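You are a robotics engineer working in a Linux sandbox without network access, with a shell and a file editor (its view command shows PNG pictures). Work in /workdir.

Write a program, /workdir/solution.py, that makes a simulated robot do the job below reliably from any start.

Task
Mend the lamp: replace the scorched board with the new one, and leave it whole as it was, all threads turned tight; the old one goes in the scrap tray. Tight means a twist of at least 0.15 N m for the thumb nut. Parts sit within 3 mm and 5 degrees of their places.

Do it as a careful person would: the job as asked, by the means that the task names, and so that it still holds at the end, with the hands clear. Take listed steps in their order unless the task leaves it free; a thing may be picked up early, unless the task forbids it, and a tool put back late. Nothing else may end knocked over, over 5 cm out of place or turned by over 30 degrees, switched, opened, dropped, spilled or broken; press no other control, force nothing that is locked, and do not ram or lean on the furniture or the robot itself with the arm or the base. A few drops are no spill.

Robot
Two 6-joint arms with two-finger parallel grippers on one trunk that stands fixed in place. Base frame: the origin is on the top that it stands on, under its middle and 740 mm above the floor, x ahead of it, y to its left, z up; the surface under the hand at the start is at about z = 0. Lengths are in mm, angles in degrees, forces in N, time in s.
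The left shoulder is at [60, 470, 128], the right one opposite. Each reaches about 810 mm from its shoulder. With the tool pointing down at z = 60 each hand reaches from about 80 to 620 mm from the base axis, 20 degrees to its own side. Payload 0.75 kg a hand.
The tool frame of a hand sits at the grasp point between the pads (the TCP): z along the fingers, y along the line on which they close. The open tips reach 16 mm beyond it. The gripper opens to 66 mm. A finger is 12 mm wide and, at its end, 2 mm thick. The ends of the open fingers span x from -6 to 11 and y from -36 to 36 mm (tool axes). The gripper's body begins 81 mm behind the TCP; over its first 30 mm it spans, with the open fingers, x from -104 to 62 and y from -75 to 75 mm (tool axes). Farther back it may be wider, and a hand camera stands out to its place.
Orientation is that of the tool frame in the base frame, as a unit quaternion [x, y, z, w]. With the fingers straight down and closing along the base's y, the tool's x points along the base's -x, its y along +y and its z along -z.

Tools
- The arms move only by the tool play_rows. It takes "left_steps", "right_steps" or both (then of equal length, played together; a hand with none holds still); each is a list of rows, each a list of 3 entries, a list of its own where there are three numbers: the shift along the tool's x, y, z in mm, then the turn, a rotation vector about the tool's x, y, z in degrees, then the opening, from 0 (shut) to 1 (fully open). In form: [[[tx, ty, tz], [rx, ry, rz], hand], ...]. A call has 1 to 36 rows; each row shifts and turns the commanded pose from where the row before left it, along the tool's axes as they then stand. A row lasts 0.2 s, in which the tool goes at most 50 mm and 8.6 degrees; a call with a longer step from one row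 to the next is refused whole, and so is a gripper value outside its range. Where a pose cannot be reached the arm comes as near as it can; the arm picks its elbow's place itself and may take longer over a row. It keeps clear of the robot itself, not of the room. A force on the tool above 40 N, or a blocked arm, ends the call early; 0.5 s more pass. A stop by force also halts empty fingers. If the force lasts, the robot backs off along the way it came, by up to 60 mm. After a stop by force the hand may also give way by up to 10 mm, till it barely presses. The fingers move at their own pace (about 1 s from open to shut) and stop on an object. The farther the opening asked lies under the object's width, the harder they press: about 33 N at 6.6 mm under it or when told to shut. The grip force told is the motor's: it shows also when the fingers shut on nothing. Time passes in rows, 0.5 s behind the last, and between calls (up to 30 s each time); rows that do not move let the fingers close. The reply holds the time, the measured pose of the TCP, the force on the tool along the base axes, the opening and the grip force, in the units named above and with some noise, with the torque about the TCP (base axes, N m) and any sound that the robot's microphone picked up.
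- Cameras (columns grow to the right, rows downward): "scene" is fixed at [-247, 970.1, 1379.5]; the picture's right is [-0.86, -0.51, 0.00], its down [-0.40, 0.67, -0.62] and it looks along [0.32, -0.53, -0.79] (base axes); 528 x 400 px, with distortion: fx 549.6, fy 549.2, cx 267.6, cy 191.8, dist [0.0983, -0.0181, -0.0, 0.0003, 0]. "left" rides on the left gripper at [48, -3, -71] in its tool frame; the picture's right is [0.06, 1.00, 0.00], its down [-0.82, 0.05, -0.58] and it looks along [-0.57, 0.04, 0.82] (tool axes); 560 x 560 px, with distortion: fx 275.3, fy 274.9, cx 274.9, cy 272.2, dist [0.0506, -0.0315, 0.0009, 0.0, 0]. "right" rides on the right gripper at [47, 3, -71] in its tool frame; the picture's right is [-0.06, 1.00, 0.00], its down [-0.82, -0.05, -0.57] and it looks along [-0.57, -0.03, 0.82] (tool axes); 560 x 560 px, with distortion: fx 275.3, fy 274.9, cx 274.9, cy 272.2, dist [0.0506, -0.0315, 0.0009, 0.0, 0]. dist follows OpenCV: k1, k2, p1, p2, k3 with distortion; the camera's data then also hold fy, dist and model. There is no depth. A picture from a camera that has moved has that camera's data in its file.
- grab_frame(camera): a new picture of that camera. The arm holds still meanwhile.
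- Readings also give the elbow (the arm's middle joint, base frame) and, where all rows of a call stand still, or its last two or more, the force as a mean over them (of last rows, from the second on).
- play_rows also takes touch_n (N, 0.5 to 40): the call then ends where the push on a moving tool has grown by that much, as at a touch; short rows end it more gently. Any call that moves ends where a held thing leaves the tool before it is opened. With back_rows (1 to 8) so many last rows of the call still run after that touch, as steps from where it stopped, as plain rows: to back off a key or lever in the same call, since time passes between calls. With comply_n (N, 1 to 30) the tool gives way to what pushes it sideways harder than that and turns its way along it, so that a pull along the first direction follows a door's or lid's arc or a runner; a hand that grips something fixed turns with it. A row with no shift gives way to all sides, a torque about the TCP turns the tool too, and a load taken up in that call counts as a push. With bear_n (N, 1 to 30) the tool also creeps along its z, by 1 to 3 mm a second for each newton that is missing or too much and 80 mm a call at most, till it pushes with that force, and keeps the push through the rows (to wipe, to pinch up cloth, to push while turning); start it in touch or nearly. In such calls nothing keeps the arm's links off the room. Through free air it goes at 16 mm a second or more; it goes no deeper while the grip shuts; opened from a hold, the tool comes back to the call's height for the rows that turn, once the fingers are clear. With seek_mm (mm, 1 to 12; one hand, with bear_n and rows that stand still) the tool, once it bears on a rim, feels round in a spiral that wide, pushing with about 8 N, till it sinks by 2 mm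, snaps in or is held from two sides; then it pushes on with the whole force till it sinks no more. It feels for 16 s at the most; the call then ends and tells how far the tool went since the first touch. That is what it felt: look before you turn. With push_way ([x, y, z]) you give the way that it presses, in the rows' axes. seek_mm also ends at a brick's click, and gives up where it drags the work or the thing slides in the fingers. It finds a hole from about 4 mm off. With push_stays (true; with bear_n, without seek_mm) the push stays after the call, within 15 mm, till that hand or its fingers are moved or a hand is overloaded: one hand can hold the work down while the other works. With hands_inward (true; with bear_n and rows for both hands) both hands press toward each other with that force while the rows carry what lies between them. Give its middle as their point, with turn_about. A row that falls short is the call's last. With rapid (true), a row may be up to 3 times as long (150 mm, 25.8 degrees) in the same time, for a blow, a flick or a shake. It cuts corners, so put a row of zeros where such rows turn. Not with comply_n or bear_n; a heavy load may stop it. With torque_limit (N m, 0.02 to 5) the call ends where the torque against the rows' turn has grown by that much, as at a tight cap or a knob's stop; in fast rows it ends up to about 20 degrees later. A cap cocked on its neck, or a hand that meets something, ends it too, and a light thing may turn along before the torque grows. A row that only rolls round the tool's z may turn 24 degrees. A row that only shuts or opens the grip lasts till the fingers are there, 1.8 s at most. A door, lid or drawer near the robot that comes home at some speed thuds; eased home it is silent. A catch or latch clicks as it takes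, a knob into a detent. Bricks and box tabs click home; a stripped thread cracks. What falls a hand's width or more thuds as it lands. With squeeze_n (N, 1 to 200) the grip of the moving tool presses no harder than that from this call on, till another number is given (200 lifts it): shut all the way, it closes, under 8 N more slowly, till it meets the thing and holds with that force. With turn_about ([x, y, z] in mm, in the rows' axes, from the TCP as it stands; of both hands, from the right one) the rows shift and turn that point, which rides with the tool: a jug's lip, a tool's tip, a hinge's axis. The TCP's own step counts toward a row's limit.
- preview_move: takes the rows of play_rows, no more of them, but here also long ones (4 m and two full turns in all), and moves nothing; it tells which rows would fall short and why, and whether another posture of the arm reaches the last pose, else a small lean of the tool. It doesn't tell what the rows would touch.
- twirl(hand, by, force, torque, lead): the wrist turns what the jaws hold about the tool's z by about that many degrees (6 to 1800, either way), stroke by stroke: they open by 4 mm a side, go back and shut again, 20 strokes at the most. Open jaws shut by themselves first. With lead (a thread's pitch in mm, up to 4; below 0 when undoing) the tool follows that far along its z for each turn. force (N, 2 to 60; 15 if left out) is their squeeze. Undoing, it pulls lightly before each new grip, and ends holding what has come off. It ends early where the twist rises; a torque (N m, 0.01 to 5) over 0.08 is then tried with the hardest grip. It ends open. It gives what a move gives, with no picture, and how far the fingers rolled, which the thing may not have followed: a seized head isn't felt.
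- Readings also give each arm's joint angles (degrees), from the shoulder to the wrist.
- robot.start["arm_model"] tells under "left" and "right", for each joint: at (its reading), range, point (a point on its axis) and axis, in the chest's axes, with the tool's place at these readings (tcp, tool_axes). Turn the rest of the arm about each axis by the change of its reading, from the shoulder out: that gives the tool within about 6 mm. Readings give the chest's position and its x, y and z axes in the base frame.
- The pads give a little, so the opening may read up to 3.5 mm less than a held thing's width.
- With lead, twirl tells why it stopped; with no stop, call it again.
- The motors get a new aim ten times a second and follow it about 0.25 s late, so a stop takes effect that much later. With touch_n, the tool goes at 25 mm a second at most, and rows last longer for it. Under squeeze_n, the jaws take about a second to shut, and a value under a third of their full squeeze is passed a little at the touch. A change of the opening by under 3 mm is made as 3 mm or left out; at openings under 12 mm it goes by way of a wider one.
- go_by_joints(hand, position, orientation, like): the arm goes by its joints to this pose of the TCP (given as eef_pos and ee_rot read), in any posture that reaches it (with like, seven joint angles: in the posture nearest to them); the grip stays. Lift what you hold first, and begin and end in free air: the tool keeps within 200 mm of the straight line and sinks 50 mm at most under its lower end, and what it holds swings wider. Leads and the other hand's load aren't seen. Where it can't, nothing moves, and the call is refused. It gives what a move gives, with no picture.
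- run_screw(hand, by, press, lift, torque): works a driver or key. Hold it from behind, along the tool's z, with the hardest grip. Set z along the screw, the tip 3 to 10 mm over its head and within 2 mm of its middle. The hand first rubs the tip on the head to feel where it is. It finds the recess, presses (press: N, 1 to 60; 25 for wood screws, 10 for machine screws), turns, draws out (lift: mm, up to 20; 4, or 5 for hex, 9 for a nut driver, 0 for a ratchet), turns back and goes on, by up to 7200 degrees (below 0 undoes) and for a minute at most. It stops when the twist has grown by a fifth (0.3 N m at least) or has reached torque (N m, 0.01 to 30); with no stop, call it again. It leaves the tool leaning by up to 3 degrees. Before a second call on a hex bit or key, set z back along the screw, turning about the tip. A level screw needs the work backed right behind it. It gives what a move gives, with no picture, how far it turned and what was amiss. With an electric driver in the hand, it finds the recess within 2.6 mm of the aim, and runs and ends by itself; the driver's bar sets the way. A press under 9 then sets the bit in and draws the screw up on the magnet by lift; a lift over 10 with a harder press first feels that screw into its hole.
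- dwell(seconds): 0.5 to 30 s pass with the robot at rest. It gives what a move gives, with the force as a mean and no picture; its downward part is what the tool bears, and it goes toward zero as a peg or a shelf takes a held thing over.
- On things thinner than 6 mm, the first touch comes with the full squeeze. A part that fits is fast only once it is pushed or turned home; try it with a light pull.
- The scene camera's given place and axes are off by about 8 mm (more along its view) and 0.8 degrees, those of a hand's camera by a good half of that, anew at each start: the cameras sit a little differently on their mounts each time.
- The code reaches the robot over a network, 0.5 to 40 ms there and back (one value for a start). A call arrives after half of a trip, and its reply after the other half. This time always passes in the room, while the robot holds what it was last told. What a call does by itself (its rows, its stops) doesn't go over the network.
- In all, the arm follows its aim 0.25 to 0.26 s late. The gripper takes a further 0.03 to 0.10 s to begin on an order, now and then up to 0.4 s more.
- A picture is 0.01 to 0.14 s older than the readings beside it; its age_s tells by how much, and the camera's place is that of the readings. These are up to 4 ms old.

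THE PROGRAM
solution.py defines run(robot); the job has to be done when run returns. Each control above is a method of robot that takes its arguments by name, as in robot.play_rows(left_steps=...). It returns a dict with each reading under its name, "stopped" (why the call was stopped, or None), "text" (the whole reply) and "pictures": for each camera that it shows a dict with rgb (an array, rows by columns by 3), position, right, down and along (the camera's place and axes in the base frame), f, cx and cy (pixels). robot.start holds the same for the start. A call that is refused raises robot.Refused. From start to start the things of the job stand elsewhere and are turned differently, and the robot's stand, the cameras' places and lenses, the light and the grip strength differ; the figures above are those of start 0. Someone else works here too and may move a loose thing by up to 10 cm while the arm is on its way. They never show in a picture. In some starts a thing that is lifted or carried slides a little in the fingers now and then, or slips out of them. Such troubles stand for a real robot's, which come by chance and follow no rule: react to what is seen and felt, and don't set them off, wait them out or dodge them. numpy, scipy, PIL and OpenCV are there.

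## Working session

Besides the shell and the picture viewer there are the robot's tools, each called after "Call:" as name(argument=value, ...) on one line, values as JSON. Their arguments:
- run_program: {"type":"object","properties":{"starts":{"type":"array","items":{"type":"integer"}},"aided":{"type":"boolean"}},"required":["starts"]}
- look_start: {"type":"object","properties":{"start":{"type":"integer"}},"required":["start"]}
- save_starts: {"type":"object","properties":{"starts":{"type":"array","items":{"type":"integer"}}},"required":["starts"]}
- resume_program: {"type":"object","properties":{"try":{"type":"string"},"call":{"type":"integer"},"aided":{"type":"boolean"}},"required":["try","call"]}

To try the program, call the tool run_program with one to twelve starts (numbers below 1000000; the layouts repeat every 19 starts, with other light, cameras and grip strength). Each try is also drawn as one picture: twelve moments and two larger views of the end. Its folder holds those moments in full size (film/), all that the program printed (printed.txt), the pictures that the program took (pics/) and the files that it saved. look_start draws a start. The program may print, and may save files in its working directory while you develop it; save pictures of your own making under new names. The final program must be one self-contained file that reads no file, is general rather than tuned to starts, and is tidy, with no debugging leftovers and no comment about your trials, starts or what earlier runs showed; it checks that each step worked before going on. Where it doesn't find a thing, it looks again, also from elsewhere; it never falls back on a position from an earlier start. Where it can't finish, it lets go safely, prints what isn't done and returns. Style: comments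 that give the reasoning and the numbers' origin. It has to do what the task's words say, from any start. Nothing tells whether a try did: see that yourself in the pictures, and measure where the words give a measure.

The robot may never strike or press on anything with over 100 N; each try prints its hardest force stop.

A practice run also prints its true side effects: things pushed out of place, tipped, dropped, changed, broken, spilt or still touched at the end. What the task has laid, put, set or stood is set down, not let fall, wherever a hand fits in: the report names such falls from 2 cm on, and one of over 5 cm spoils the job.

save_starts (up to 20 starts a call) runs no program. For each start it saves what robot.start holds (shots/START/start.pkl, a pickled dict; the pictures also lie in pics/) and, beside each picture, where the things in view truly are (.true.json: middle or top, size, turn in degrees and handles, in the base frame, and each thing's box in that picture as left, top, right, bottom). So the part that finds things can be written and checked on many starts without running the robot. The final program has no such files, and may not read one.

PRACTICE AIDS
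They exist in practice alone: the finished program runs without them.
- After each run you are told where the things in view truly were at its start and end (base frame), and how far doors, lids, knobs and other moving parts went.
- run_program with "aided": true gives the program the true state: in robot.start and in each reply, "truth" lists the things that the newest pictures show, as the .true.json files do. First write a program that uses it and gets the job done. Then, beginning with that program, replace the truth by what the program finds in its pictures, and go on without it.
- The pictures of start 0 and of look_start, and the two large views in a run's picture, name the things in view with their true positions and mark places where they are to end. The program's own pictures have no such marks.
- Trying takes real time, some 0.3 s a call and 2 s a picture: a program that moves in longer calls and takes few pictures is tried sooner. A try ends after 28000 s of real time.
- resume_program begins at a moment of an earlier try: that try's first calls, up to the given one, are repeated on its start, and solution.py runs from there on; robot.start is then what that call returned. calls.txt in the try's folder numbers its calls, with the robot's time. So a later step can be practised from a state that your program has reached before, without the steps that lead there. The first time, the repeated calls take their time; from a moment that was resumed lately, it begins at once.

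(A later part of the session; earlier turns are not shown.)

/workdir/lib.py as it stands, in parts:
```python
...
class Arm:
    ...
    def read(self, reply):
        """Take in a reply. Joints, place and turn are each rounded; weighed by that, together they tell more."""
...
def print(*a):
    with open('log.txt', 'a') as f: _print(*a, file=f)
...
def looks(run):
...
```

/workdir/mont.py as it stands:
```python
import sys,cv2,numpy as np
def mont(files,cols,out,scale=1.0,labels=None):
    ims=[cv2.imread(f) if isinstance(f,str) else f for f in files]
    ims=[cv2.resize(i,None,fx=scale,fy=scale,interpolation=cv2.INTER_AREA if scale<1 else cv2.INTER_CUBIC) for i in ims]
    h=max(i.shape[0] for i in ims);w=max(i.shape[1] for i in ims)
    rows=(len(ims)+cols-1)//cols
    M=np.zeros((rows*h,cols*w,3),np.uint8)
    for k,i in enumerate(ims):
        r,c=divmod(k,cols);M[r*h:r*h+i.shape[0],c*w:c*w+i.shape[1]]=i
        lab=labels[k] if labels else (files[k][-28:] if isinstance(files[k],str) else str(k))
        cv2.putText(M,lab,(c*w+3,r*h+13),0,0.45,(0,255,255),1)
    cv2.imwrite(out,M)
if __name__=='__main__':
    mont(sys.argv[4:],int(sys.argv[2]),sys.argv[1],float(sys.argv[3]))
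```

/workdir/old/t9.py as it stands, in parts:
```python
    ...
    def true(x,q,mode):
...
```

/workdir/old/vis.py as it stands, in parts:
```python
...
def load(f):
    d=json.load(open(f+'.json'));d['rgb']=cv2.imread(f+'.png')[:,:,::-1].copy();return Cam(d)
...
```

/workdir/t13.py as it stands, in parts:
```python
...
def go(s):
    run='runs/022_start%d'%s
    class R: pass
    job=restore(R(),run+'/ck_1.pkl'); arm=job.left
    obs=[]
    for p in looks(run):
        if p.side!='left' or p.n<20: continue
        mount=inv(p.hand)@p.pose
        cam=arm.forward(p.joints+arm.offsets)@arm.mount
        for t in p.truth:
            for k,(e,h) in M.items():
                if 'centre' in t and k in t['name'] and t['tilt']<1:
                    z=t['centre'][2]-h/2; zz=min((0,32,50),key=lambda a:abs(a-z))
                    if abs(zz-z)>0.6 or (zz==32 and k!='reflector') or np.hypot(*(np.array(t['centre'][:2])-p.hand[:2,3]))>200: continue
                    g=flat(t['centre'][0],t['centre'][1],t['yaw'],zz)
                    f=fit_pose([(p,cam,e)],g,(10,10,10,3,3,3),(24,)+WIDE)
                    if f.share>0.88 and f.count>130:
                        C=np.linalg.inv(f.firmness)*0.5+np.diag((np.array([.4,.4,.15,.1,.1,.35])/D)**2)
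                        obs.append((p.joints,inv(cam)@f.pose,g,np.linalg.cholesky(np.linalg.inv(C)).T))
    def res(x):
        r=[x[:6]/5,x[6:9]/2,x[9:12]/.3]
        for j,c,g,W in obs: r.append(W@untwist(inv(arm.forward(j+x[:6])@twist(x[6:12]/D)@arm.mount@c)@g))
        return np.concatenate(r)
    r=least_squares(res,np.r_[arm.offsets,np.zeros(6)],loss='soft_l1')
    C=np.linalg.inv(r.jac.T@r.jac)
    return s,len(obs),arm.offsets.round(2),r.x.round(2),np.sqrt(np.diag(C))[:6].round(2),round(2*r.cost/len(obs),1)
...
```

```bash
cd /workdir; cat build.py; cat full.py; cat dev.py; cat lg.py; cat rs.sh; cat t14.py; ls; ls runs
```

```text
import sys,glob
s=''.join(open(f).read() for f in sorted(glob.glob('/workdir/src/*.py')))
open('/workdir/lib.py','w').write(s+open('/workdir/dev.py').read())
if len(sys.argv)>1: s+=open('/workdir/dev.py').read()+'\n'+''.join(open(a).read() for a in sys.argv[1:])
else: s=''.join(l for l in s.splitlines(True) if '#DBG' not in l)
open('/workdir/solution.py','w').write(s)
compile(s,'solution.py','exec')

# ---- practice wrapper: logs fits, saves overlays of poor ones, checkpoints before each step
_fit_pose = fit_pose; _last = [None]
def fit_pose(sights, *a, **k):
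    f = _fit_pose(sights, *a, **k); _last[0] = sights[0]; return f
_fit = Job.fit; _quiet = [False]
def fit(self, picture, part, guess, sigma, *a, **k):
    t = time.process_time(); f = _fit(self, picture, part, guess, sigma, *a, **k); _n[0] += 1
    if _quiet[0]: return f
    print('    fit', _n[0], 'c%d' % self.left.robot.n, part.name, 'alone' if k.get('alone') or len(a) > 1 else '', round(f.share, 2), f.count, untwist(inv(guess) @ f.pose) * D, '%.2fs' % (time.process_time() - t))
    if f.share < 0.75 and not (k.get('alone') or len(a) > 1) and hasattr(picture, 'rgb'):
        cv2.imwrite('o%03d.jpg' % _n[0], overlay(picture, inv(picture.pose) @ f.pose, _last[0][2]))
    return f
Job.fit = fit
_spot = Job.spot
def spot(self, picture, part, around, *a):
    _quiet[0] = True; t = time.process_time(); f = _spot(self, picture, part, around, *a); _quiet[0] = False
    if f.count: print('    spot', _n[0], 'c%d' % self.left.robot.n, part.name, round(f.share, 2), f.count, f.pose[:3, 3], round(yaw_of(f.pose), 1), round(tilt_of(f.pose), 1), '%.2fs' % (time.process_time() - t))
    return f
Job.spot = spot
_steps = Job.steps
def steps(self):
    def wrapped(i, name, step):
        def g():
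            r = self.left.robot
            print('STEP', i, name, 'call', r.n, 't', round(r.t))
            if not os.path.exists('ck_%d.pkl' % i): checkpoint(r, str(i), self)
            step()
            if i == 0: cv2.imwrite('map.png', np.dstack([self.table.bare * 255, np.clip(self.table.headroom, 0, 255), (self.table.headroom == 0) * 255]).astype(np.uint8)[::-1]); print([(p.name, untwist(p.pose)[[0, 1, 5]] * [1, 1, 57.3]) for p in self.lying()])
        return name, g
    return [wrapped(i, *s) for i, s in enumerate(_steps(self))][FIRST:LAST]
Job.steps = steps
FIRST, LAST, FROM = 0, 99, None
_run = run
def run(robot):
    global Job
    robot = Spy(robot)
    if FROM:
        job = restore(robot, '/workdir/runs/%s/ck_%d.pkl' % (FROM, FIRST))
        for arm in (job.left, job.right): arm.robot = robot
        Job.__new__ = lambda cls, *a: job; Job.__init__ = lambda s, r: None
    try: _run(robot)
    except Exception:
        import traceback; print(traceback.format_exc()); raise
    print('END call', robot.n, 't', robot.t)


# ======================= practice harness (never in the final program)
import pickle, os, time
np.set_printoptions(precision=2, suppress=True, linewidth=200)
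_print = print
def print(*a):
    with open('log.txt', 'a') as f: _print(*a, file=f)
if __name__ == 'lib': print = _print
D = np.array([1, 1, 1, 57.3, 57.3, 57.3])
_n = [0]
def overlay(picture, seen, edges, k=2):
    im = cv2.resize(picture.rgb[:, :, ::-1], None, fx=k, fy=k, interpolation=cv2.INTER_CUBIC)
    pts, px, nrm, w = measure_edges(picture, seen, edges(inv(seen)[:3, 3]), 2)
    if len(pts):
        u = picture.pixel(apply(seen, pts[:, :3])); g = (abs(((px - u) * nrm).sum(1)) < 1) & (w > .25)
        for a, b in zip(u, g):
            cv2.circle(im, tuple(int(v) for v in np.round(((a + .5) * k - .5) * 8)), 9, (0, 255, 0) if b else (255, 0, 255), -1, cv2.LINE_AA, 3)
    return im
class Spy:
    def __init__(s, robot):
        s._r = robot; s.start = robot.start; s.Refused = robot.Refused; s.n = 0; s.truth = robot.start.get('truth'); s.t = 0
    def __getattr__(s, name):
        f = getattr(s._r, name)
        def g(**kw):
            r = f(**kw); s.n += 1; s.t = r.get('time', s.t)
            if r.get('truth'): s.truth = r['truth']
            if r.get('stopped') or name not in ('play_rows', 'grab_frame', 'dwell', 'go_by_joints'):
                print('  [call %d %s t=%.0f]' % (s.n, name, s.t), {k: v for k, v in kw.items() if 'steps' not in k}, ' / '.join(l for l in r['text'].split('\n') if not l.startswith(('left_', 'right_', 'chest', 'time', 'left joints', 'right joints'))))
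            for l in r['text'].split('\n'):
                if 'sound' in l or 'heard' in l: print('  [call %d]' % s.n, l)
            return r
        return g
def truth(robot, *names):
    for t in robot.truth or []:
        if 'centre' in t and any(n in t['name'] for n in names): print('   truth', t['name'], t['centre'], t['yaw'], t['tilt'], t['size'] if 'scorch' in t['name'] else '')
def checkpoint(robot, name, state):
    class P(pickle.Pickler):
        def persistent_id(s, o):
            if o is robot: return 'robot'
            if isinstance(o, type) or type(o).__name__ == 'function':
                if globals().get(getattr(o, '__name__', '')) is o and getattr(o, '__module__', None) == Arm.__module__: return 'g:' + o.__name__
            return None
    with open('ck_%s.pkl' % name, 'wb') as f: P(f).dump((robot.n, state))
    print('CHECKPOINT', name, 'call', robot.n, 't', robot.t)
def restore(robot, path):
    class U(pickle.Unpickler):
        def persistent_load(s, i): return robot if i == 'robot' else globals()[i[2:]]
    robot.n, state = U(open(path, 'rb')).load()
    return state

if __name__ != 'lib':
    _look = Arm.look
    def look(self):
        p = _look(self)
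        with open('looks.pkl', 'ab') as f: pickle.dump((self.robot.n, self.side, p.pose, p.hand, p.width, p.joints, self.robot.truth), f)
        return p
    Arm.look = look
def looks(run):
    import json, glob
    out = []
    with open(run + '/looks.pkl', 'rb') as f:
        while True:
            try: out.append(pickle.load(f))
            except EOFError: break
    files = sorted(glob.glob(run + '/pics/*.png'), key=lambda n: int(os.path.basename(n).split('_')[0]))
    files = [n for n in files if not n.endswith('scene.png')][-len(out):]
    res = []
    for n, (k, side, pose, hand, width, joints, tr) in zip(files, out):
        d = json.load(open(n[:-3] + 'json')); d['rgb'] = cv2.imread(n)[:, :, ::-1].copy()
        p = Picture(d); p.pose, p.hand, p.width, p.joints, p.truth, p.n, p.file, p.side = pose, hand, width, joints, tr, k, n, side
        p.hidden = finger_mask(p, inv(hand) @ pose, width); res.append(p)
    return res
# compact log view: lg.py run [from_step]  (fits shown only when poor or moved)
import sys,re
L=open('runs/%s/log.txt'%sys.argv[1]).read().split('\n'); a=int(sys.argv[2]) if len(sys.argv)>2 else 0; b=int(sys.argv[3]) if len(sys.argv)>3 else 99
step=0; rg=[]
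for l in L:
    if l.startswith('STEP'): step=int(l.split()[1])
    if not a<=step<=b or l.startswith('CHECK'): continue
    if l.startswith('    fit'):
        m=re.match(r'    fit (\d+) (c\d+) (.*?) +([\d.]+) (\d+) \[(.*)\]',l); v=[abs(float(x)) for x in m[6].split()]
        if 'alone' in l and float(m[4])<0.6: continue
        if float(m[4])>=0.72 and max(v[:3])<2.5 and max(v[3:])<2: continue
        l='  f%s %s %s %s %s [%s]'%(m[1],m[2],m[3],m[4],m[5],' '.join('%.1f'%float(x) for x in m[6].split()))
    if l.startswith('regrip'): rg.append('/'.join(l.split()[1:3])); continue
    if rg: print('regrips',' '.join(rg)); rg=[]
    if l.startswith('    spot') and step==0 and len(sys.argv)<=2: continue
    print(re.sub(' +',' ',l)[:330])
#!/bin/bash
# rs.sh try step : build for resuming, print the call number
echo "FIRST,LAST,FROM=$2,${3:-99},'$1'" > o.py; python3 build.py full.py o.py; grep "CHECKPOINT $2 " runs/$1/log.txt
from lib import *
import sys
class R: pass
bad=[]
for run in ['018_start0']+['022_start%d'%s for s in (6,8,9)]:
    job=restore(R(),'runs/'+run+'/ck_0.pkl')
    for p in looks('runs/'+run):
        if 21<p.n<62 and p.side=='left' and p.width>60 and p.hand[2,3]>140 and p.hand[2,3]<260:
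            t=[t for t in p.truth if t['name']=='lamp case' and 'centre' in t]
            if not t: continue
            t=t[0]; T=flat(*t['centre'][:2],t['yaw']); job.case.put(T)
            f=job.spot(p,job.case,T,130,ASKEW)
            if f.share<0.8:
                g,sc=find_slab(p,is_red,(230,52),shift(*T[:2,3],61),130,range(0,180,5),4)
                print(run,p.n,round(f.share,2),'slab',(untwist(inv(T)@g)*D)[[0,1,5]],round(sc,2),'fit',untwist(inv(T)@f.pose)*D)
                im=p.rgb[:,:,::-1].copy(); im[is_red(p.smooth)]//=2
                c=p.pixel(apply(inv(p.pose)@g,[[-115,-26,0],[115,-26,0],[115,26,0],[-115,26,0]])); cv2.polylines(im,[c.astype(np.int32)],True,(0,255,0))
                bad.append(im[:400])
cv2.imwrite('v/a.png',np.hstack([cv2.resize(b,None,fx=.6,fy=.6) for b in bad[:4]]))
build.py
dev.py
fit.py
fits.pkl
full.py
kin.py
lg.py
lib.py
mont.py
o.py
old
pics
rs.sh
runs
shots
solution.py
src
start0
t1.py
t10.py
t11.py
t12.py
t13.py
t14.py
t2.py
t3.py
t4.py
t5.py
t6.py
t7.py
t8.py
t9.py
v
x1.py
x2.py
x3.py
x4.py
x5.py
x5lib.py
x6.py
x7.py
x8.py
002_start0
003_start2
004_start0
004_start4
005_start0
006_start0
007_start0
008_start0
008_start18
008_start5
008_start7
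009_start0
009_start18
009_start5
009_start7
010_start18
010_start5
011_start18
011_start5
012_start0
014_start0
015_start0
016_start0
017_start0
018_start0
019_start0
020_start0
021_start0
022_start1
022_start10
022_start11
022_start12
022_start2
022_start3
022_start4
022_start5
022_start6
022_start7
022_start8
022_start9
023_start5
024_start5
```

```bash
cd /workdir; cat > t15.py <<'EOF'
from lib import *
# colour of the table in the finger-calibration pictures and the survey pictures
for run in ['018_start0']+['022_start%d'%s for s in range(1,13)]:
    L=looks('runs/'+run); L=[p for p in L if p.side=='left'][:8]
    out=[]
    for p in L[1:8]:
        m=np.median(p.smooth[p.hidden==0],axis=0); out.append('%.2f/%3d/%.2f'%(m[0]/m[1],m[1],m[2]/m[1]))
    print(run,' '.join(out))
EOF
python3 t15.py; python3 mont.py v/a.png 4 0.5 $(ls runs/022_start1/pics/*left.png | sed -n 3,10p) $(ls runs/022_start3/pics/*left.png | sed -n 3,10p)
```

```text
018_start0 0.84/153/1.07 0.91/128/0.95 1.05/113/0.91 0.85/133/0.97 0.84/154/1.07 0.84/156/1.06 0.85/140/1.03
022_start1 0.87/137/1.03 0.89/131/1.01 0.94/126/0.93 0.87/142/1.03 0.87/146/1.03 0.87/144/1.03 0.89/124/1.00
022_start2 0.86/121/1.06 0.88/115/0.99 0.99/105/0.90 0.87/111/0.97 0.87/123/1.06 0.87/143/1.05 0.88/125/1.01
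022_start3 0.87/146/1.01 0.90/135/0.97 0.96/120/0.83 1.06/ 97/0.82 0.88/158/1.01 0.87/155/1.01 0.89/148/0.97
022_start4 0.86/169/1.08 0.90/145/1.02 0.89/145/1.02 0.86/151/1.08 0.86/169/1.08 0.86/159/1.09 0.89/141/0.98
022_start5 0.84/212/1.04 0.92/175/0.92 0.92/170/0.83 0.85/192/0.96 0.84/213/1.04 0.84/199/1.05 0.95/141/0.88
022_start6 0.85/147/1.06 0.88/139/1.02 0.97/122/0.92 0.85/144/1.04 0.86/161/1.06 0.86/153/1.06 0.86/160/1.02
022_start7 0.83/147/1.07 0.84/129/1.06 0.87/133/1.01 0.83/129/1.06 0.83/148/1.06 0.83/144/1.07 0.83/144/1.05
022_start8 0.88/144/1.03 0.90/143/1.01 1.01/111/0.87 0.88/134/0.96 0.88/159/1.03 0.88/158/1.03 0.90/146/0.98
022_start9 0.87/127/1.05 0.89/129/1.03 0.91/113/0.97 0.86/139/1.04 0.87/144/1.05 0.87/130/1.05 0.88/130/1.04
022_start10 0.84/159/1.05 0.87/156/0.97 0.90/128/0.91 0.85/152/1.02 0.84/163/1.05 0.84/161/1.05 0.84/150/1.03
022_start11 0.83/146/1.08 0.85/130/1.00 0.97/115/0.90 0.86/123/0.91 0.83/150/1.08 0.83/143/1.08 0.84/146/1.07
022_start12 0.86/161/1.05 0.97/128/0.87 1.11/111/0.90 0.87/160/1.01 0.86/168/1.05 0.86/165/1.05 0.98/126/0.89
```

View /workdir/v/a.png

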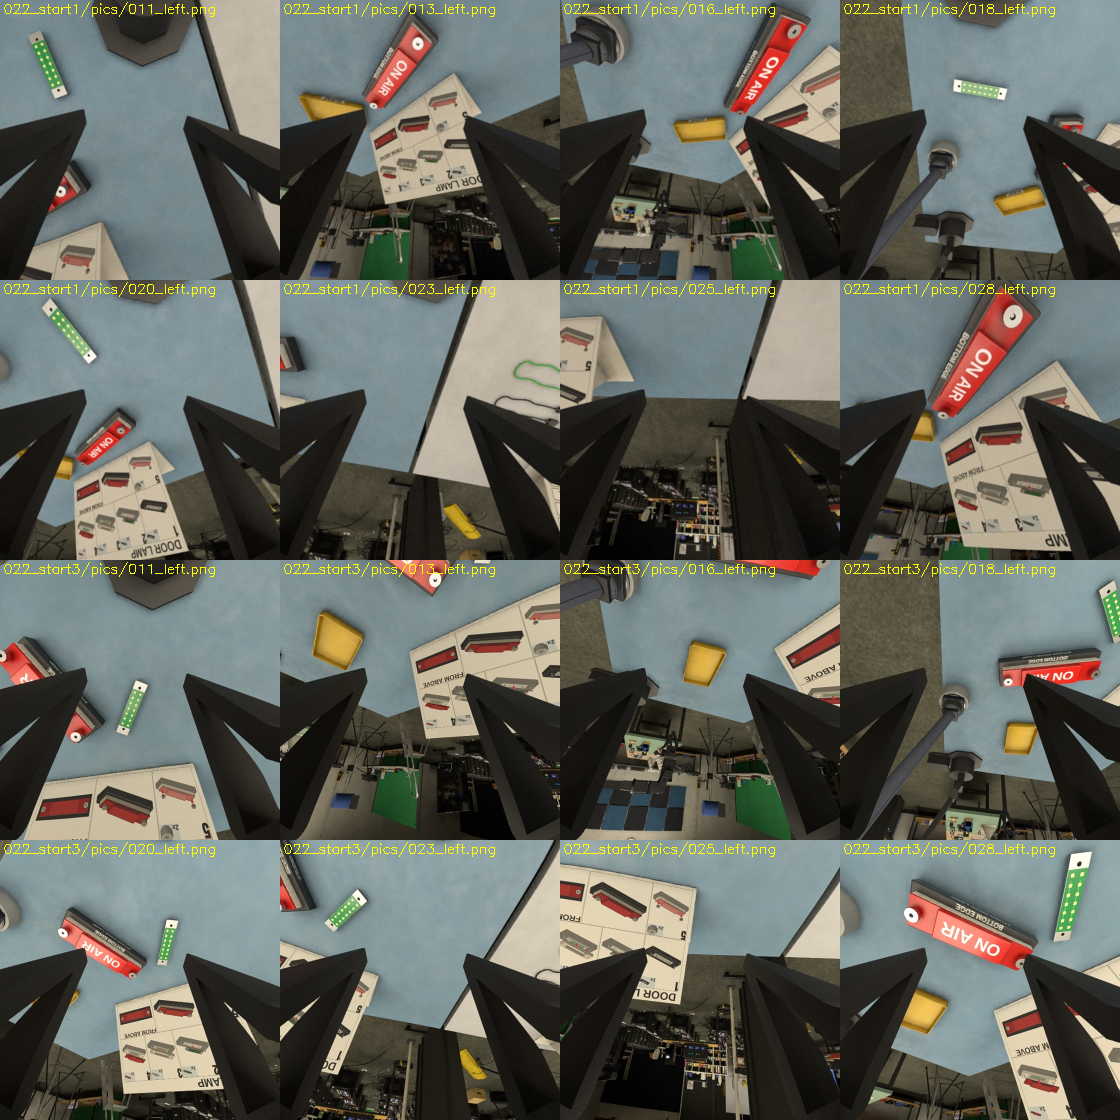

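```bash
cd /workdir; for r in 021_start0 022_start{4,5,6,7,9,10,11,12}; do echo == $r; awk '/^STEP/{s=$2} s>=6 && s<=10 && (/^lower/||/^Could/||/^STEP/)' runs/$r/log.txt | grep -v STEP | sed 's/  */ /g' | cut -c1-130; done
```

```text
== 021_start0
lower new board 4.0 [4.22 4.95] [ 0.76 -0.03 -0.58 -0.38 0.09 -0.01]
lower new board -1.5 [0. 0.65] [ 0.23 0.55 -0.33 -0.2 0.31 0.01]
lower reflector 27.0 [28.54 28.04] [ 0.04 0.1 -1.29 -0.2 -0.03 -0.11]
lower reflector -1.5 [0.19 0.42] [-0.26 0.19 -0.31 0.02 -0.1 0.01]
lower lens 9.0 [9.74 9.18] [ 0.12 -0.05 -0.46 -0.17 0.06 0.02]
lower lens -1.5 [ 0.18 -0.1 ] [ 0.05 0.3 -0.04 -0.08 0.03 0.05]
lower first nut -1.5 [1.98 2.74] [-0.56 0.49 -2.36 -1. -2.28 -0.09]
Could not turn the first nut tight: the first nut does not go on.
lower first nut -1.5 [-0.21 -0.29] [ 0.39 -0.2 0.25 -0.15 0.32 0.16]
lower second nut -1.5 [-0.25 -0.34] [ 0.4 -0.14 0.29 0.23 0.16 -0.01]
== 022_start4
lower new board 4.0 [2.59 3.26] [ 0.69 -0.77 1.07 -0.27 -0.38 0.02]
lower new board -1.5 [0.09 0.66] [ 0.7 -0.81 -0.38 -0.27 -0.16 0.06]
lower reflector 27.0 [26.09 26.3 ] [ 0.36 -0.26 0.8 0.05 0.07 0.04]
lower reflector -1.5 [-0.51 -0.33] [ 0.88 -0.4 0.42 0.08 -0.12 0. ]
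lower lens 9.0 [8.63 8.23] [ 0.22 -0.82 0.57 -0.07 -0.27 -0.01]
lower lens -1.5 [-0.03 0.15] [-0.01 -0.34 -0.06 0.07 -0.09 0.14]
lower first nut -1.5 [-0.13 -0.22] [-0.23 0.3 0.18 0.15 0.23 0.04]
lower second nut -1.5 [0.43 0.61] [-0.42 0.47 -0.52 -0.42 -0.42 -0.06]
Could not turn the second nut tight: the second nut is not between the fingers.
== 022_start5
Could not fit the new board: the fingers missed the new board.
Could not fit the new board: the fingers missed the new board.
Could not fit the new board: the fingers missed the new board.
Could not fit the new board: the fingers missed the new board.
Could not fit the new board: the fingers missed the new board.
Could not fit the new board: the fingers missed the new board.
== 022_start6
== 022_start7
lower new board 4.0 [2.5 3.51] [ 0.2 -0.57 1. 0.34 -0.4 0.07]
lower new board -1.5 [-0.32 0.42] [ 0.16 -0.48 -0.05 0.28 -0.27 0.2 ]
lower reflector 27.0 [26.61 26.72] [-0. -0.27 0.34 -0.12 -0.12 0.01]
lower reflector -1.5 [-0.11 -0.07] [ 0.07 -0.84 0.09 0.08 0.03 -0.01]
lower lens 9.0 [9.89 9.86] [ 0.5 -0.49 -0.88 -0.05 -0.02 0.08]
lower lens -1.5 [0.13 0.37] [-0.19 0.46 -0.25 0.07 -0.05 0.3 ]
lower first nut -1.5 [-0.26 -0.18] [ 0.07 -0.6 0.22 -0.24 -0.15 -0.13]
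lower second nut -1.5 [-0.45 -0.44] [ 0.54 -0.18 0.45 -0.08 0.05 -0.09]
== 022_start9
lower new board 4.0 [5.31 5.34] [-1.11 -0.75 -1.33 0.27 0.11 -0.21]
lower new board -1.5 [0.75 0.89] [-1.31 -0.73 -0.82 0.41 0.11 -0.07]
lower reflector 27.0 [26.88 26.61] [-0.04 -1.08 0.26 0.18 0.17 -0.13]
lower reflector -1.5 [0.18 0.88] [ 0.42 -0.23 -0.53 0.04 -0.22 -0.09]
lower lens 9.0 [13.68 16.71] [-1.29 1.15 -6.2 0.83 -0.65 -0.38]
Could not put back the lens: the lens does not go on.
lower lens 9.0 [ 7.14 11.59] [ 0.2 -0.47 -0.36 0.11 -1.48 0.17]
lower lens -1.5 [0.23 1.94] [-0.18 -0.27 -1.08 0.07 -0.56 0.29]
lower first nut -1.5 [-0.52 -0.45] [-0.07 -0.47 0.48 -0.17 -0.17 0.05]
lower second nut -1.5 [0.64 0.61] [-0.35 0.82 -0.62 0.18 -0.14 -0.12]
== 022_start10
lower new board 4.0 [4.34 4.42] [-0.26 0.19 -0.38 0.01 0.16 -0. ]
lower new board -1.5 [0.2 0.98] [-0.31 -0.02 -0.59 -0.35 0.25 -0.05]
lower reflector 27.0 [27.04 26.27] [-0.16 -0.14 0.35 -0.24 0.04 -0.33]
lower reflector -1.5 [-0.21 -0.27] [-0.24 0.26 0.24 -0.01 0.02 0.25]
lower lens 9.0 [9.16 8.47] [-0.29 0. 0.18 -0.23 -0.04 -0. ]
lower lens -1.5 [0.71 0.39] [ 0.16 0.04 -0.55 -0.11 -0.02 0.19]
lower first nut -1.5 [-0.23 -0.34] [0.46 0.24 0.29 0.29 0.22 0.02]
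lower second nut -1.5 [2.77 2.75] [-0.24 0.75 -2.76 0. 0.11 0.08]
Could not turn the second nut tight: the second nut does not go on.
lower second nut -1.5 [-0.52 -0.61] [-0.03 -0.07 0.56 0.29 0.07 0.09]
== 022_start11
lower new board 4.0 [4.48 4.28] [ 0.62 -0.33 -0.38 0.06 0.22 0.15]
lower new board -1.5 [-0.01 0.98] [-0.04 0.27 -0.49 -0.55 0.12 0.16]
lower reflector 27.0 [27.43 26.89] [ 0.45 -0.66 -0.16 -0.22 0.24 0.19]
lower reflector -1.5 [-0.3 -0.41] [ 0.22 -0.68 0.36 -0.06 0.11 0.13]
lower lens 9.0 [8.47 7.77] [-0.18 0.01 0.88 -0.26 0.19 0.03]
lower lens -1.5 [-0.24 -0.3 ] [-0.57 0.68 0.27 -0.08 0.28 -0.01]
Could not turn the first nut tight: the first nut is not to be seen in the fingers.
lower first nut -1.5 [-0.67 -0.75] [-0.01 -0.6 0.71 0.2 0.17 -0.02]
lower second nut -1.5 [-0.76 -1.01] [-0.21 0.06 0.89 0.71 0.41 0.01]
== 022_start12
lower new board 4.0 [2.5 3.43] [ 0.2 0.58 1.03 -0.33 0.45 0.07]
lower new board -1.5 [-0.05 1.21] [-0.08 0.59 -0.58 -0.51 0.45 0.03]
lower reflector 27.0 [27. 26.71] [-0.56 0.99 0.15 -0.11 -0.02 -0.07]
lower reflector -1.5 [ 0.4 -0.52] [-0.18 0.46 0.06 -0.17 0.34 -0.34]
lower lens 9.0 [9.62 9.87] [-0.27 0.24 -0.75 0.05 -0.09 -0.04]
lower lens -1.5 [0.69 0.48] [-0.5 0.27 -0.58 -0.06 0.04 -0.15]
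lower first nut -1.5 [1.26 2.39] [-2.05 1.84 -1.82 -1.53 -3.38 0.22]
Could not turn the first nut tight: the first nut does not sit in its place.
Could not turn the first nut tight: the first nut is not where it should be.
Could not turn the first nut tight: the first nut is not where it should be.
Could not turn the first nut tight: the first nut is not where it should be.
Could not turn the first nut tight: the first nut is not where it should be.
Could not turn the first nut tight: the first nut is not where it should be.
```

```bash
cd /workdir; cat > t16.py <<'EOF'
import re,glob
# jumps of held parts between two looks
for f in sorted(glob.glob('runs/0[12][0-9]_*/log.txt')):
    if int(f[5:8])<18: continue
    L=open(f).read().split('\n'); step=0
    for i,l in enumerate(L):
        if l.startswith('STEP'): step=int(l.split()[1])
        m=re.match(r'    fit (\d+) (c\d+) (.*?) +([\d.]+) (\d+) \[(.*)\]',l)
        if m and m[3].endswith('alone') and 'case' not in m[3]:
            v=[float(x) for x in m[6].split()]
            if max(map(abs,v[:3]))>2.2 or max(map(abs,v[3:]))>2.5 or float(m[4])<0.6: print(f[5:-8],step,m[2],m[3][:-6],m[4],m[5],' '.join('%.1f'%x for x in v))
EOF
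python3 t16.py
```

```text
(no output)
```

```bash
cd /workdir; grep -n "    fit" runs/022_start12/log.txt | sed -n 60,75p | cut -c1-150; sed -i 's/if m and m\[3\].endswith(.alone.) and .case. not in m\[3\]/if m and (prev:=1) and m[3].replace("alone","").strip() in ("lens","reflector","new board","scorched board","first nut","second nut") and step not in (1,2,9,10)/' t16.py; sed -i 's/m\[3\]\[:-6\]/m[3]/' t16.py; python3 t16.py
```

```text
116:    fit 132 c282 reflector  0.94 130 [0.03 0.16 0.22 0.29 0.2  0.03] 0.01s
117:    fit 133 c287 reflector  0.97 135 [-0.01  0.02  0.    0.1   0.01  0.  ] 0.01s
118:    fit 134 c289 reflector  0.96 133 [-0.03  0.01  0.02  0.02  0.   -0.  ] 0.01s
120:    fit 135 c291 reflector  0.95 132 [-0.   -0.    0.    0.01  0.18 -0.01] 0.01s
122:    fit 136 c294 reflector  0.97 153 [ 0.26  1.16 -0.94  0.01  0.1   0.03] 0.01s
125:    fit 137 c301 scorched board  0.36 115 [-0.62  1.   -0.15 -0.    0.03  0.58] 0.01s
127:    fit 141 c308 scorched board  0.93 211 [-0.28  0.37 -0.13  0.    0.06  0.11] 0.01s
128:    fit 142 c310 scorched board  0.92 179 [ 0.05 -0.18  0.37  0.    0.08 -0.01] 0.01s
129:    fit 143 c315 lamp case alone 0.87 48 [-0.45  0.21 -0.    0.2   0.27  0.08] 0.01s
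130:    fit 144 c315 lamp case alone 0.07 19 [-0.07 -1.66 -0.13  0.2   0.22  0.06] 0.01s
131:    fit 145 c317 scorched board  0.93 167 [ 0.2  -0.1   0.07  0.27  0.4  -0.04] 0.01s
132:    fit 146 c322 scorched board  0.87 163 [ 0.06  0.06 -0.07  0.21 -0.02  0.06] 0.01s
133:    fit 147 c324 scorched board  0.91 167 [-0.02  0.07  0.06  0.12 -0.    0.07] 0.01s
135:    fit 148 c326 scorched board  0.92 168 [-0.    0.03  0.02  0.1  -0.02  0.02] 0.01s
137:    fit 149 c329 scorched board  0.95 210 [-0.17 -0.42 -1.49  0.    0.03 -0.02] 0.01s
148:    fit 177 c363 scorched board  0.94 222 [-1.02  3.33  2.86  0.   -0.01  0.82] 0.02s
018_start0 3 c218 lens 0.96 192 -0.3 -2.2 -0.1 -0.0 0.1 -0.3
018_start0 4 c262 reflector 0.94 138 -0.1 -0.1 -5.0 -0.3 0.3 -0.0
018_start0 5 c288 scorched board 0.36 106 0.1 -0.0 -3.2 0.1 -0.2 -0.1
018_start0 5 c288 scorched board 0.91 189 -0.1 -0.0 -3.7 0.0 0.7 -0.0
018_start0 5 c329 scorched board 0.09 28 1.1 1.1 -0.0 -0.0 -0.0 -1.1
018_start0 5 c336 scorched board 0.37 152 0.2 -0.1 0.2 0.0 -0.0 0.3
018_start0 5 c343 scorched board 0.37 154 0.5 -0.4 0.2 -0.0 -0.0 0.1
018_start0 5 c350 scorched board 0.35 144 0.6 -0.4 0.2 -0.0 -0.0 0.1
018_start0 5 c363 scorched board 0.39 157 0.5 -0.3 0.2 -0.0 -0.0 0.2
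018_start0 5 c370 scorched board 0.4 155 0.2 -0.2 0.2 -0.0 -0.0 0.1
018_start0 5 c377 scorched board 0.38 149 -0.2 -0.1 0.2 0.0 -0.0 0.1
018_start0 5 c384 scorched board 0.38 155 0.5 -0.4 0.2 0.0 -0.0 0.1
018_start0 5 c397 scorched board 0.36 149 0.3 -0.2 0.2 -0.0 -0.0 0.2
018_start0 5 c404 scorched board 0.39 155 0.1 -0.3 0.2 -0.0 -0.0 0.1
018_start0 5 c411 scorched board 0.37 152 0.2 -0.7 0.2 -0.0 -0.0 0.1
018_start0 5 c418 scorched board 0.39 154 0.2 -0.5 0.2 -0.0 -0.0 0.1
018_start0 5 c431 scorched board 0.37 149 0.2 -0.2 0.2 -0.0 -0.0 0.1
018_start0 5 c438 scorched board 0.4 156 0.5 -0.1 0.2 -0.0 -0.0 0.1
018_start0 5 c445 scorched board 0.38 157 0.7 -0.5 0.2 0.0 -0.0 0.1
018_start0 5 c452 scorched board 0.38 149 0.3 -0.4 0.2 0.0 -0.0 0.3
018_start0 5 c465 scorched board 0.41 157 0.1 0.0 0.2 -0.0 -0.0 0.1
018_start0 5 c472 scorched board 0.37 152 -0.1 -0.3 0.2 -0.0 -0.0 0.1
018_start0 5 c479 scorched board 0.36 148 0.1 -0.1 0.2 -0.0 -0.0 0.1
018_start0 5 c486 scorched board 0.41 158 0.5 -0.5 0.2 -0.0 -0.0 0.1
018_start0 5 c499 scorched board 0.37 151 0.3 -0.5 0.2 -0.0 -0.0 0.1
018_start0 5 c506 scorched board 0.38 150 0.0 -0.1 0.2 -0.0 -0.0 0.1
018_start0 5 c513 scorched board 0.4 154 0.2 -0.0 0.2 -0.0 -0.0 0.2
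018_start0 5 c520 scorched board 0.36 151 -0.3 -0.5 0.2 -0.0 -0.0 0.1
019_start0 5 c290 scorched board 0.41 82 0.5 0.1 -1.5 -0.2 -2.2 0.2
019_start0 5 c290 scorched board 0.93 187 -0.1 -0.0 -3.8 -0.0 0.8 -0.1
019_start0 5 c331 scorched board 0.08 28 0.9 0.8 -0.6 -0.0 -0.0 -1.3
019_start0 5 c449 scorched board 0.0 0 0.0 0.0 0.0 0.0 0.0 0.0
019_start0 5 c478 scorched board 0.0 0 0.0 0.0 -0.0 -0.0 0.0 0.0
019_start0 5 c507 scorched board 0.05 2 -1.7 1.0 -0.0 -0.0 -0.0 0.4
019_start0 5 c514 scorched board 0.0 0 0.0 0.0 0.0 -0.0 -0.0 -0.0
019_start0 5 c543 scorched board 0.0 0 -0.2 0.0 0.0 -0.0 0.0 -0.0
020_start0 5 c330 scorched board 0.03 20 -0.0 0.5 -0.3 -0.0 -0.0 -1.3
021_start0 7 c417 reflector 0.0 41 -0.0 0.6 -3.1 0.1 0.2 0.1
021_start0 7 c417 reflector 0.96 139 -0.2 -0.1 -5.7 -0.4 0.3 -0.1
022_start10 5 c321 scorched board 0.07 24 0.4 0.9 -0.5 0.0 -0.0 1.5
022_start10 5 c350 scorched board 0.91 219 -0.7 3.0 0.4 -0.0 0.0 0.3
022_start11 5 c331 scorched board 0.16 48 0.3 -0.8 2.3 0.0 0.0 0.0
022_start11 5 c360 scorched board 0.97 226 0.1 -3.6 0.3 -0.0 -0.0 -0.3
022_start11 6 c367 new board 0.99 230 -0.5 -2.6 0.4 0.0 0.0 0.1
022_start12 3 c225 lens 0.95 189 -0.4 -2.6 -0.2 0.0 0.1 0.5
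022_start12 3 c243 lens 0.04 3 0.2 0.7 0.0 -0.0 0.0 -0.1
022_start12 4 c273 reflector 0.92 151 -0.4 -2.8 0.0 0.0 0.1 0.1
022_start12 5 c301 scorched board 0.36 115 -0.6 1.0 -0.1 -0.0 0.0 0.6
022_start12 5 c363 scorched board 0.94 222 -1.0 3.3 2.9 0.0 -0.0 0.8
022_start12 6 c394 new board 0.02 8 -1.1 -0.5 0.1 -0.0 0.0 0.3
022_start12 6 c412 new board 0.98 174 0.1 -0.0 -2.3 0.0 -0.6 -0.1
022_start4 3 c237 lens 0.95 174 0.0 0.1 -4.2 0.3 0.6 -0.0
022_start4 3 c244 lens 0.96 154 -0.2 8.2 -0.1 -0.0 -0.1 -0.8
022_start4 5 c332 scorched board 0.04 15 1.2 0.5 -0.8 0.0 -0.0 1.4
022_start4 7 c418 reflector 0.97 149 -0.2 0.1 -6.1 0.2 0.3 0.1
022_start5 4 c265 reflector 0.42 115 -0.0 0.0 0.0 0.2 0.1 0.0
022_start5 4 c265 reflector 0.42 115 -0.0 0.0 0.0 0.2 0.1 0.0
022_start6 3 c277 lens 0.96 195 -0.8 -4.8 0.8 -0.0 -0.1 -1.0
022_start6 3 c300 lens 0.96 152 0.4 -0.2 -2.3 -0.0 0.0 0.2
022_start6 4 c306 reflector 0.14 47 0.3 -1.4 0.1 -0.0 -0.0 -2.8
022_start7 3 c313 lens 0.97 155 -0.2 -5.8 -0.3 -0.0 -0.0 -0.5
022_start7 4 c339 reflector 0.08 41 0.4 0.4 0.4 -0.0 -0.0 0.9
022_start7 5 c402 scorched board 0.98 229 0.8 -3.4 -0.5 -0.0 0.0 0.2
022_start7 5 c423 scorched board 0.15 70 -0.5 0.6 0.7 -0.0 0.0 0.3
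022_start7 6 c430 new board 0.99 242 -2.7 -1.1 -0.2 -0.0 0.1 0.2
022_start7 7 c480 reflector 0.88 135 0.5 -0.1 -5.2 -0.2 -0.3 0.1
022_start7 8 c521 lens 0.99 178 -0.1 0.3 -3.1 -0.2 -0.5 0.4
022_start9 3 c228 lens 0.95 196 0.4 -4.1 0.0 0.0 -0.1 0.2
022_start9 3 c241 lens 0.6 127 -0.1 0.1 -6.1 0.3 -0.4 0.2
022_start9 3 c241 lens 0.98 176 -0.1 0.1 -6.1 0.8 -0.4 0.2
022_start9 4 c254 reflector 0.92 158 1.0 -4.0 -0.1 0.0 -0.1 0.2
022_start9 5 c281 scorched board 0.34 113 0.5 0.0 -0.3 0.0 -0.0 0.2
022_start9 5 c343 scorched board 0.1 92 -1.2 1.1 0.5 -0.0 0.0 0.2
022_start9 5 c350 scorched board 0.91 211 -0.5 0.8 2.8 0.0 0.0 0.1
022_start9 5 c367 scorched board 0.58 118 0.3 0.0 -0.8 -0.1 -1.5 0.0
```

```bash
cd /workdir; for s in 1 2 6 7; do echo == $s; python3 lg.py 022_start$s 1 1 | grep -v "^ f.*nut" | head -24 | cut -c1-170; done; python3 lg.py 022_start7 11 12 | cut -c1-170
```

```text
== 1
STEP 1 take off the first nut call 31 t 49
Could not take off the first nut: the lamp cannot be brought within reach.
STEP 1 take off the first nut call 35 t 59
Could not take off the first nut: the lamp cannot be brought within reach.
STEP 1 take off the first nut call 39 t 65
Could not take off the first nut: the lamp cannot be brought within reach.
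STEP 1 take off the first nut call 43 t 70
Could not take off the first nut: the lamp cannot be brought within reach.
STEP 1 take off the first nut call 47 t 76
Could not take off the first nut: the lamp cannot be brought within reach.
STEP 1 take off the first nut call 51 t 82
Could not take off the first nut: the lamp cannot be brought within reach.
Not done: take off the first nut; take off the second nut; take off the lens; take off the reflector; lay the scorched board in the scrap tray; fit the new board; put bac
END call 57 t 93.0

== 2
STEP 1 take off the first nut call 31 t 49
slide left 0 [426.64 64.05 0. -0. -0. -92.81] [366.64 134.05 0. -0. -0. -92.81]
 f68 c37 lamp case alone 0.67 77 [0.0 0.1 -0.0 0.0 -0.0 -0.0]
 spot 74 c45 lamp case 0.98 327 [368.8 131.04 -0.59] -92.7 0.6 0.33s
 spot 80 c47 lamp case 0.94 269 [369.16 130.41 -0.69] -92.7 0.6 0.34s
 spot 86 c49 lamp case 0.98 325 [368.88 130.87 -0.01] -92.6 0.6 0.32s
 spot 92 c51 lamp case 0.74 224 [367.09 131.26 -0.39] -92.3 1.8 0.33s
 spot 98 c53 lamp case 0.99 430 [368.21 131.27 -0.11] -92.7 0.3 0.35s
cal left 5 [ 0. 0. -0.24 2.11 -0.68 -2.89 0.03 -0. -0.12 -0.08 -0.06 -0.04 1.21 0.58 0.2 ] 18.8
regrips 55.0/20.2 54.1/20.4 54.7/20.4 55.5/20.4 56.3/20.2 57.2/19.5 57.9/19.0 59.0/19.3 59.7/19.5 59.5/19.6
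lower first nut 6 [6.38 6.29] [-0.49 -0.04 -0.34 -0.11 0.29 0.02]
lower first nut -1.5 [-0.95 -1.03] [-0.32 -1.3 0.99 0.14 0.27 0.1 ]
== 6
STEP 1 take off the first nut call 61 t 95
slide left 0 [412.3 69.04 0. -0. -0. -94.89] [352.3 119.04 0. -0. -0. -94.89]
 f110 c67 lamp case alone 0.67 77 [0.0 -0.0 -0.0 -0.0 -0.0 -0.0]
 spot 116 c75 lamp case 0.94 310 [356.5 117.41 0.34] -94.3 0.1 0.34s
 spot 122 c77 lamp case 0.96 285 [356.06 117.03 -0.36] -94.4 0.4 0.33s
 spot 128 c79 lamp case 0.99 239 [355.78 116.36 0.07] -94.3 0.4 0.32s
 spot 134 c81 lamp case 0.79 204 [355.13 116.62 0.09] -94.2 1.8 0.32s
 spot 140 c83 lamp case 0.51 345 [356.32 115.86 -0.27] 85.7 0.3 0.34s
cal left 4 [ 0. -0.7 1.18 1.08 -0.51 2.86 0.05 0. -0.16 0.14 0.04 0.07 -3.27 -0.57 -0.22] 18.6
regrips 54.5/19.7 54.2/20.4 55.1/20.4 55.9/20.4 56.5/20.2 57.3/19.7 58.4/19.0 59.1/19.0 60.1/19.0 60.0/19.0
lower first nut 6 [5.72 5.78] [ 0.53 -0.27 0.25 -0.04 -0.18 -0.16]
lower first nut -1.5 [-0.96 -0.9 ] [-0.02 0.16 0.93 0.01 -0.18 -0.15]
== 7
STEP 1 take off the first nut call 31 t 49
slide right 45 [ 429.33 -33.09 0. -0. -0. -124.59] [ 349.33 56.91 0. -0. -0. -134.59]
 spot 63 c49 scrap tray 0.94 61 [ 406.4 -345.4 -1.38] -60.7 1.1 0.18s
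 spot 66 c49 scrap tray 0.89 68 [ 403.76 -334.34 -7.3 ] 119.4 1.5 0.18s
 spot 69 c51 scrap tray 0.97 87 [ 405.1 -333.01 -2.54] 119.7 1.9 0.10s
 spot 72 c53 scrap tray 0.98 108 [ 406.49 -328.26 -2.61] 119.9 1.7 0.10s
 spot 75 c55 scrap tray 0.98 118 [ 404.44 -332.28 -0.58] 119.9 2.2 0.10s
 spot 78 c57 scrap tray 0.97 84 [ 405.83 -330.49 -3.1 ] 119.9 1.9 0.11s
 spot 81 c59 scrap tray 0.97 85 [ 405.9 -328.98 -1.98] 120.0 2.1 0.10s
cal right 5 [-0. -0.26 0.03 1.12 -1.2 -2.4 -0.01 -0.01 0.01 -0.1 -0.06 -0.05 5.62 -8.45 2.22] 3.1
 f82 c64 lamp case 0.99 393 [-0.9 3.8 -0.1 0.2 -0.1 0.3]
 f83 c64 lamp case alone 0.67 95 [0.0 0.1 -0.0 -0.0 0.0 0.0]
 spot 89 c72 lamp case 0.98 320 [381.73 34.08 -0.52] -147.0 0.5 0.33s
 spot 95 c74 lamp case 0.97 236 [382.18 34.6 -0.2 ] -146.9 0.1 0.32s
 spot 101 c76 lamp case 0.99 243 [381.88 34.66 -0.66] -147.0 0.2 0.32s
 spot 107 c78 lamp case 0.99 243 [381.62 35.32 -0.33] -147.0 0.5 0.32s
 spot 113 c80 lamp case 0.98 231 [382.08 34.95 0.08] -146.9 0.3 0.33s
cal left 5 [ 0. -0.29 0.25 -1.26 1.02 -1.22 0. -0.01 0.02 -0.07 0.07 -0.05 -0.07 0. -0.28] 20.3
slide left 0 [ 382.15 34.99 0. -0. -0. -147.18] [ 362.15 54.99 0. -0. -0. -147.18]
 f115 c86 lamp case alone 0.67 77 [0.0 0.0 0.0 -0.0 0.0 0.0]
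 spot 121 c94 lamp case 0.97 317 [365.02 55.7 -0.48] -147.0 0.8 0.32s
 spot 127 c96 lamp case 0.98 242 [365.67 54.79 0.12] -147.0 0.2 0.32s
 spot 133 c98 lamp case 0.99 244 [366.01 55.1 -0.17] -147.0 0.3 0.32s
 spot 139 c100 lamp case 0.99 241 [365.22 55.82 -0.3 ] -147.1 0.9 0.32s
STEP 11 slide the lamp back to its place call 744 t 1006
 f314 c750 lamp case 0.98 265 [0.7 -5.4 -0.3 -0.0 0.0 -2.6]
 f317 c762 lamp case alone 0.67 97 [-0.0 0.1 -0.0 -0.0 0.0 0.0]
STEP 12 look the lamp over call 768 t 1050
 f318 c771 lamp case 0.98 282 [4.5 6.8 0.1 -0.1 0.1 3.8]
The lamp is mended.
END call 772 t 1058.8
```

```bash
cd /workdir; cat > t17.py <<'EOF'
from lib import *
ims=[]
for s,ns in ((10,(350,270,285)),(11,(360,275,300)),(12,(363,294,301)),(9,(350,275,281))):
    L=looks('runs/022_start%d'%s)
    for n in ns:
        p=min(L,key=lambda p:abs(p.n-n-(14 if n>345 else 0))); im=p.rgb[:,:,::-1].copy(); cv2.putText(im,'%d c%d'%(s,p.n),(5,20),0,.7,(0,255,255),2); ims.append(cv2.resize(im[:420],None,fx=.62,fy=.62,interpolation=cv2.INTER_AREA))
cv2.imwrite('v/a.png',np.vstack([np.hstack(ims[i::3]) for i in range(3)]))
EOF
python3 t17.py
```

```text
(no output)
```

View /workdir/v/a.png

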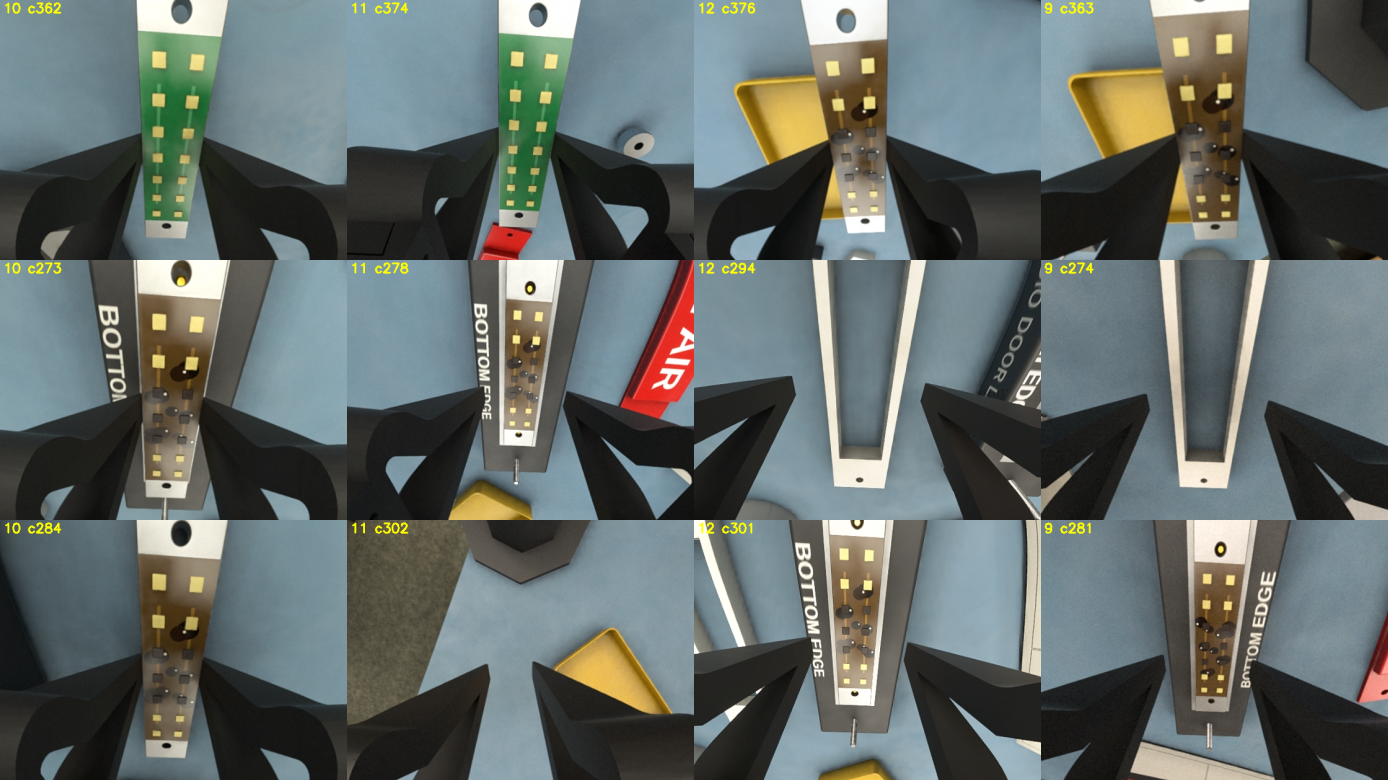

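```bash
cd /workdir; cat > t18.py <<'EOF'
import json,glob,numpy as np
for s in range(19):
    T={}
    for f in glob.glob('shots/%d/pics/*.true.json'%s):
        d=json.load(open(f)); d=d if isinstance(d,list) else d.get('things',d)
        for t in d:
            if 'centre' in t: T[t['name']]=t
    o=[]
    for n in T:
        if any(k in n for k in ('case','new','tray')):
            c=np.array(T[n]['centre'][:2]); o.append('%s (%4d,%4d,%4d) L%3d R%3d'%(n[:5],*c,T[n]['yaw'],np.hypot(*(c-[60,470])),np.hypot(*(c-[60,-470]))))
    print('%2d'%s,' | '.join(sorted(o)))
print(list(T))
EOF
python3 t18.py
```

```text
 0 lamp  ( 359, 108,-120) L469 R650 | new b ( 205, 326, 113) L204 R809 | scrap ( 315,-210,-109) L726 R364
 1 lamp  ( 364,  79, -80) L495 R627 | new b (  89, 235, 179) L236 R705 | scrap ( 335,-208,-144) L731 R379
 2 lamp  ( 428,  71, -92) L542 R654 | new b ( 265, 222,-128) L321 R721 | scrap ( 213,-181,  77) L668 R327
 3 lamp  ( 247, 159,-164) L362 R656 | new b ( 346, 307, -42) L329 R827 | scrap ( 289,-184, -81) L692 R366
 4 lamp  ( 337, 148, -78) L424 R677 | new b ( 204,  23,  75) L469 R513 | scrap ( 289,-267, -82) L771 R306
 5 lamp  ( 372, 190, -97) L419 R730 | new b (  78, 339,-169) L132 R809 | scrap ( 182, 116,  99) L374 R598
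 6 lamp  ( 416,  74, -95) L532 R650 | new b ( 174, 229, 160) L266 R708 | scrap ( 218,-213,  63) L701 R301
 7 lamp  ( 430, -37,-125) L627 R569 | new b ( 252, 128, 103) L392 R628 | scrap ( 407,-322, -58) L864 R377
 8 lamp  ( 211,  46,-110) L450 R537 | new b ( 235, 281, -27) L257 R771 | scrap ( 327,-257, -59) L774 R341
 9 lamp  ( 333,  29,-156) L518 R568 | new b ( 221, 384, -88) L182 R869 | scrap ( 174,-203, -56) L682 R290
10 lamp  ( 242,  99,-107) L413 R597 | new b ( 403, 206,-120) L432 R758 | scrap ( 243,-225,-124) L718 R305
11 lamp  ( 263,  96, -77) L425 R601 | new b ( 302, 404, 119) L250 R906 | scrap ( 257,-199,-116) L697 R335
12 lamp  ( 339, 129,-112) L440 R660 | new b ( 223, 398, 123) L178 R883 | scrap ( 245,-191, -82) L686 R334
13 lamp  ( 311,  41, -68) L497 R569 | new b ( 298, 317,-124) L282 R822 | scrap ( 235,-251,-128) L741 R280
14 lamp  ( 188,  87, -93) L403 R571 | new b ( 302, 322, 145) L283 R828 | scrap ( 211,-201, -70) L687 R308
15 lamp  ( 310, 136,-119) L417 R655 | new b ( 294, 376, 120) L252 R877 | scrap ( 250,-208,-110) L704 R323
16 lamp  ( 245,  94, -86) L419 R593 | new b ( 273, 347,  63) L245 R844 | scrap ( 252,-185, -27) L682 R343
17 lamp  ( 301,  63, -84) L473 R584 | new b ( 215, 341, 103) L201 R825 | scrap ( 282,-221,-111) L725 R333
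18 lamp  ( 276, 182, -93) L360 R686 | new b ( 400, 254, -71) L402 R799 | scrap ( 288,-112,-108) L625 R424
['lamp case', 'new board', 'lamp reflector', 'lamp lens', 'thumb nut', 'scrap tray']
```

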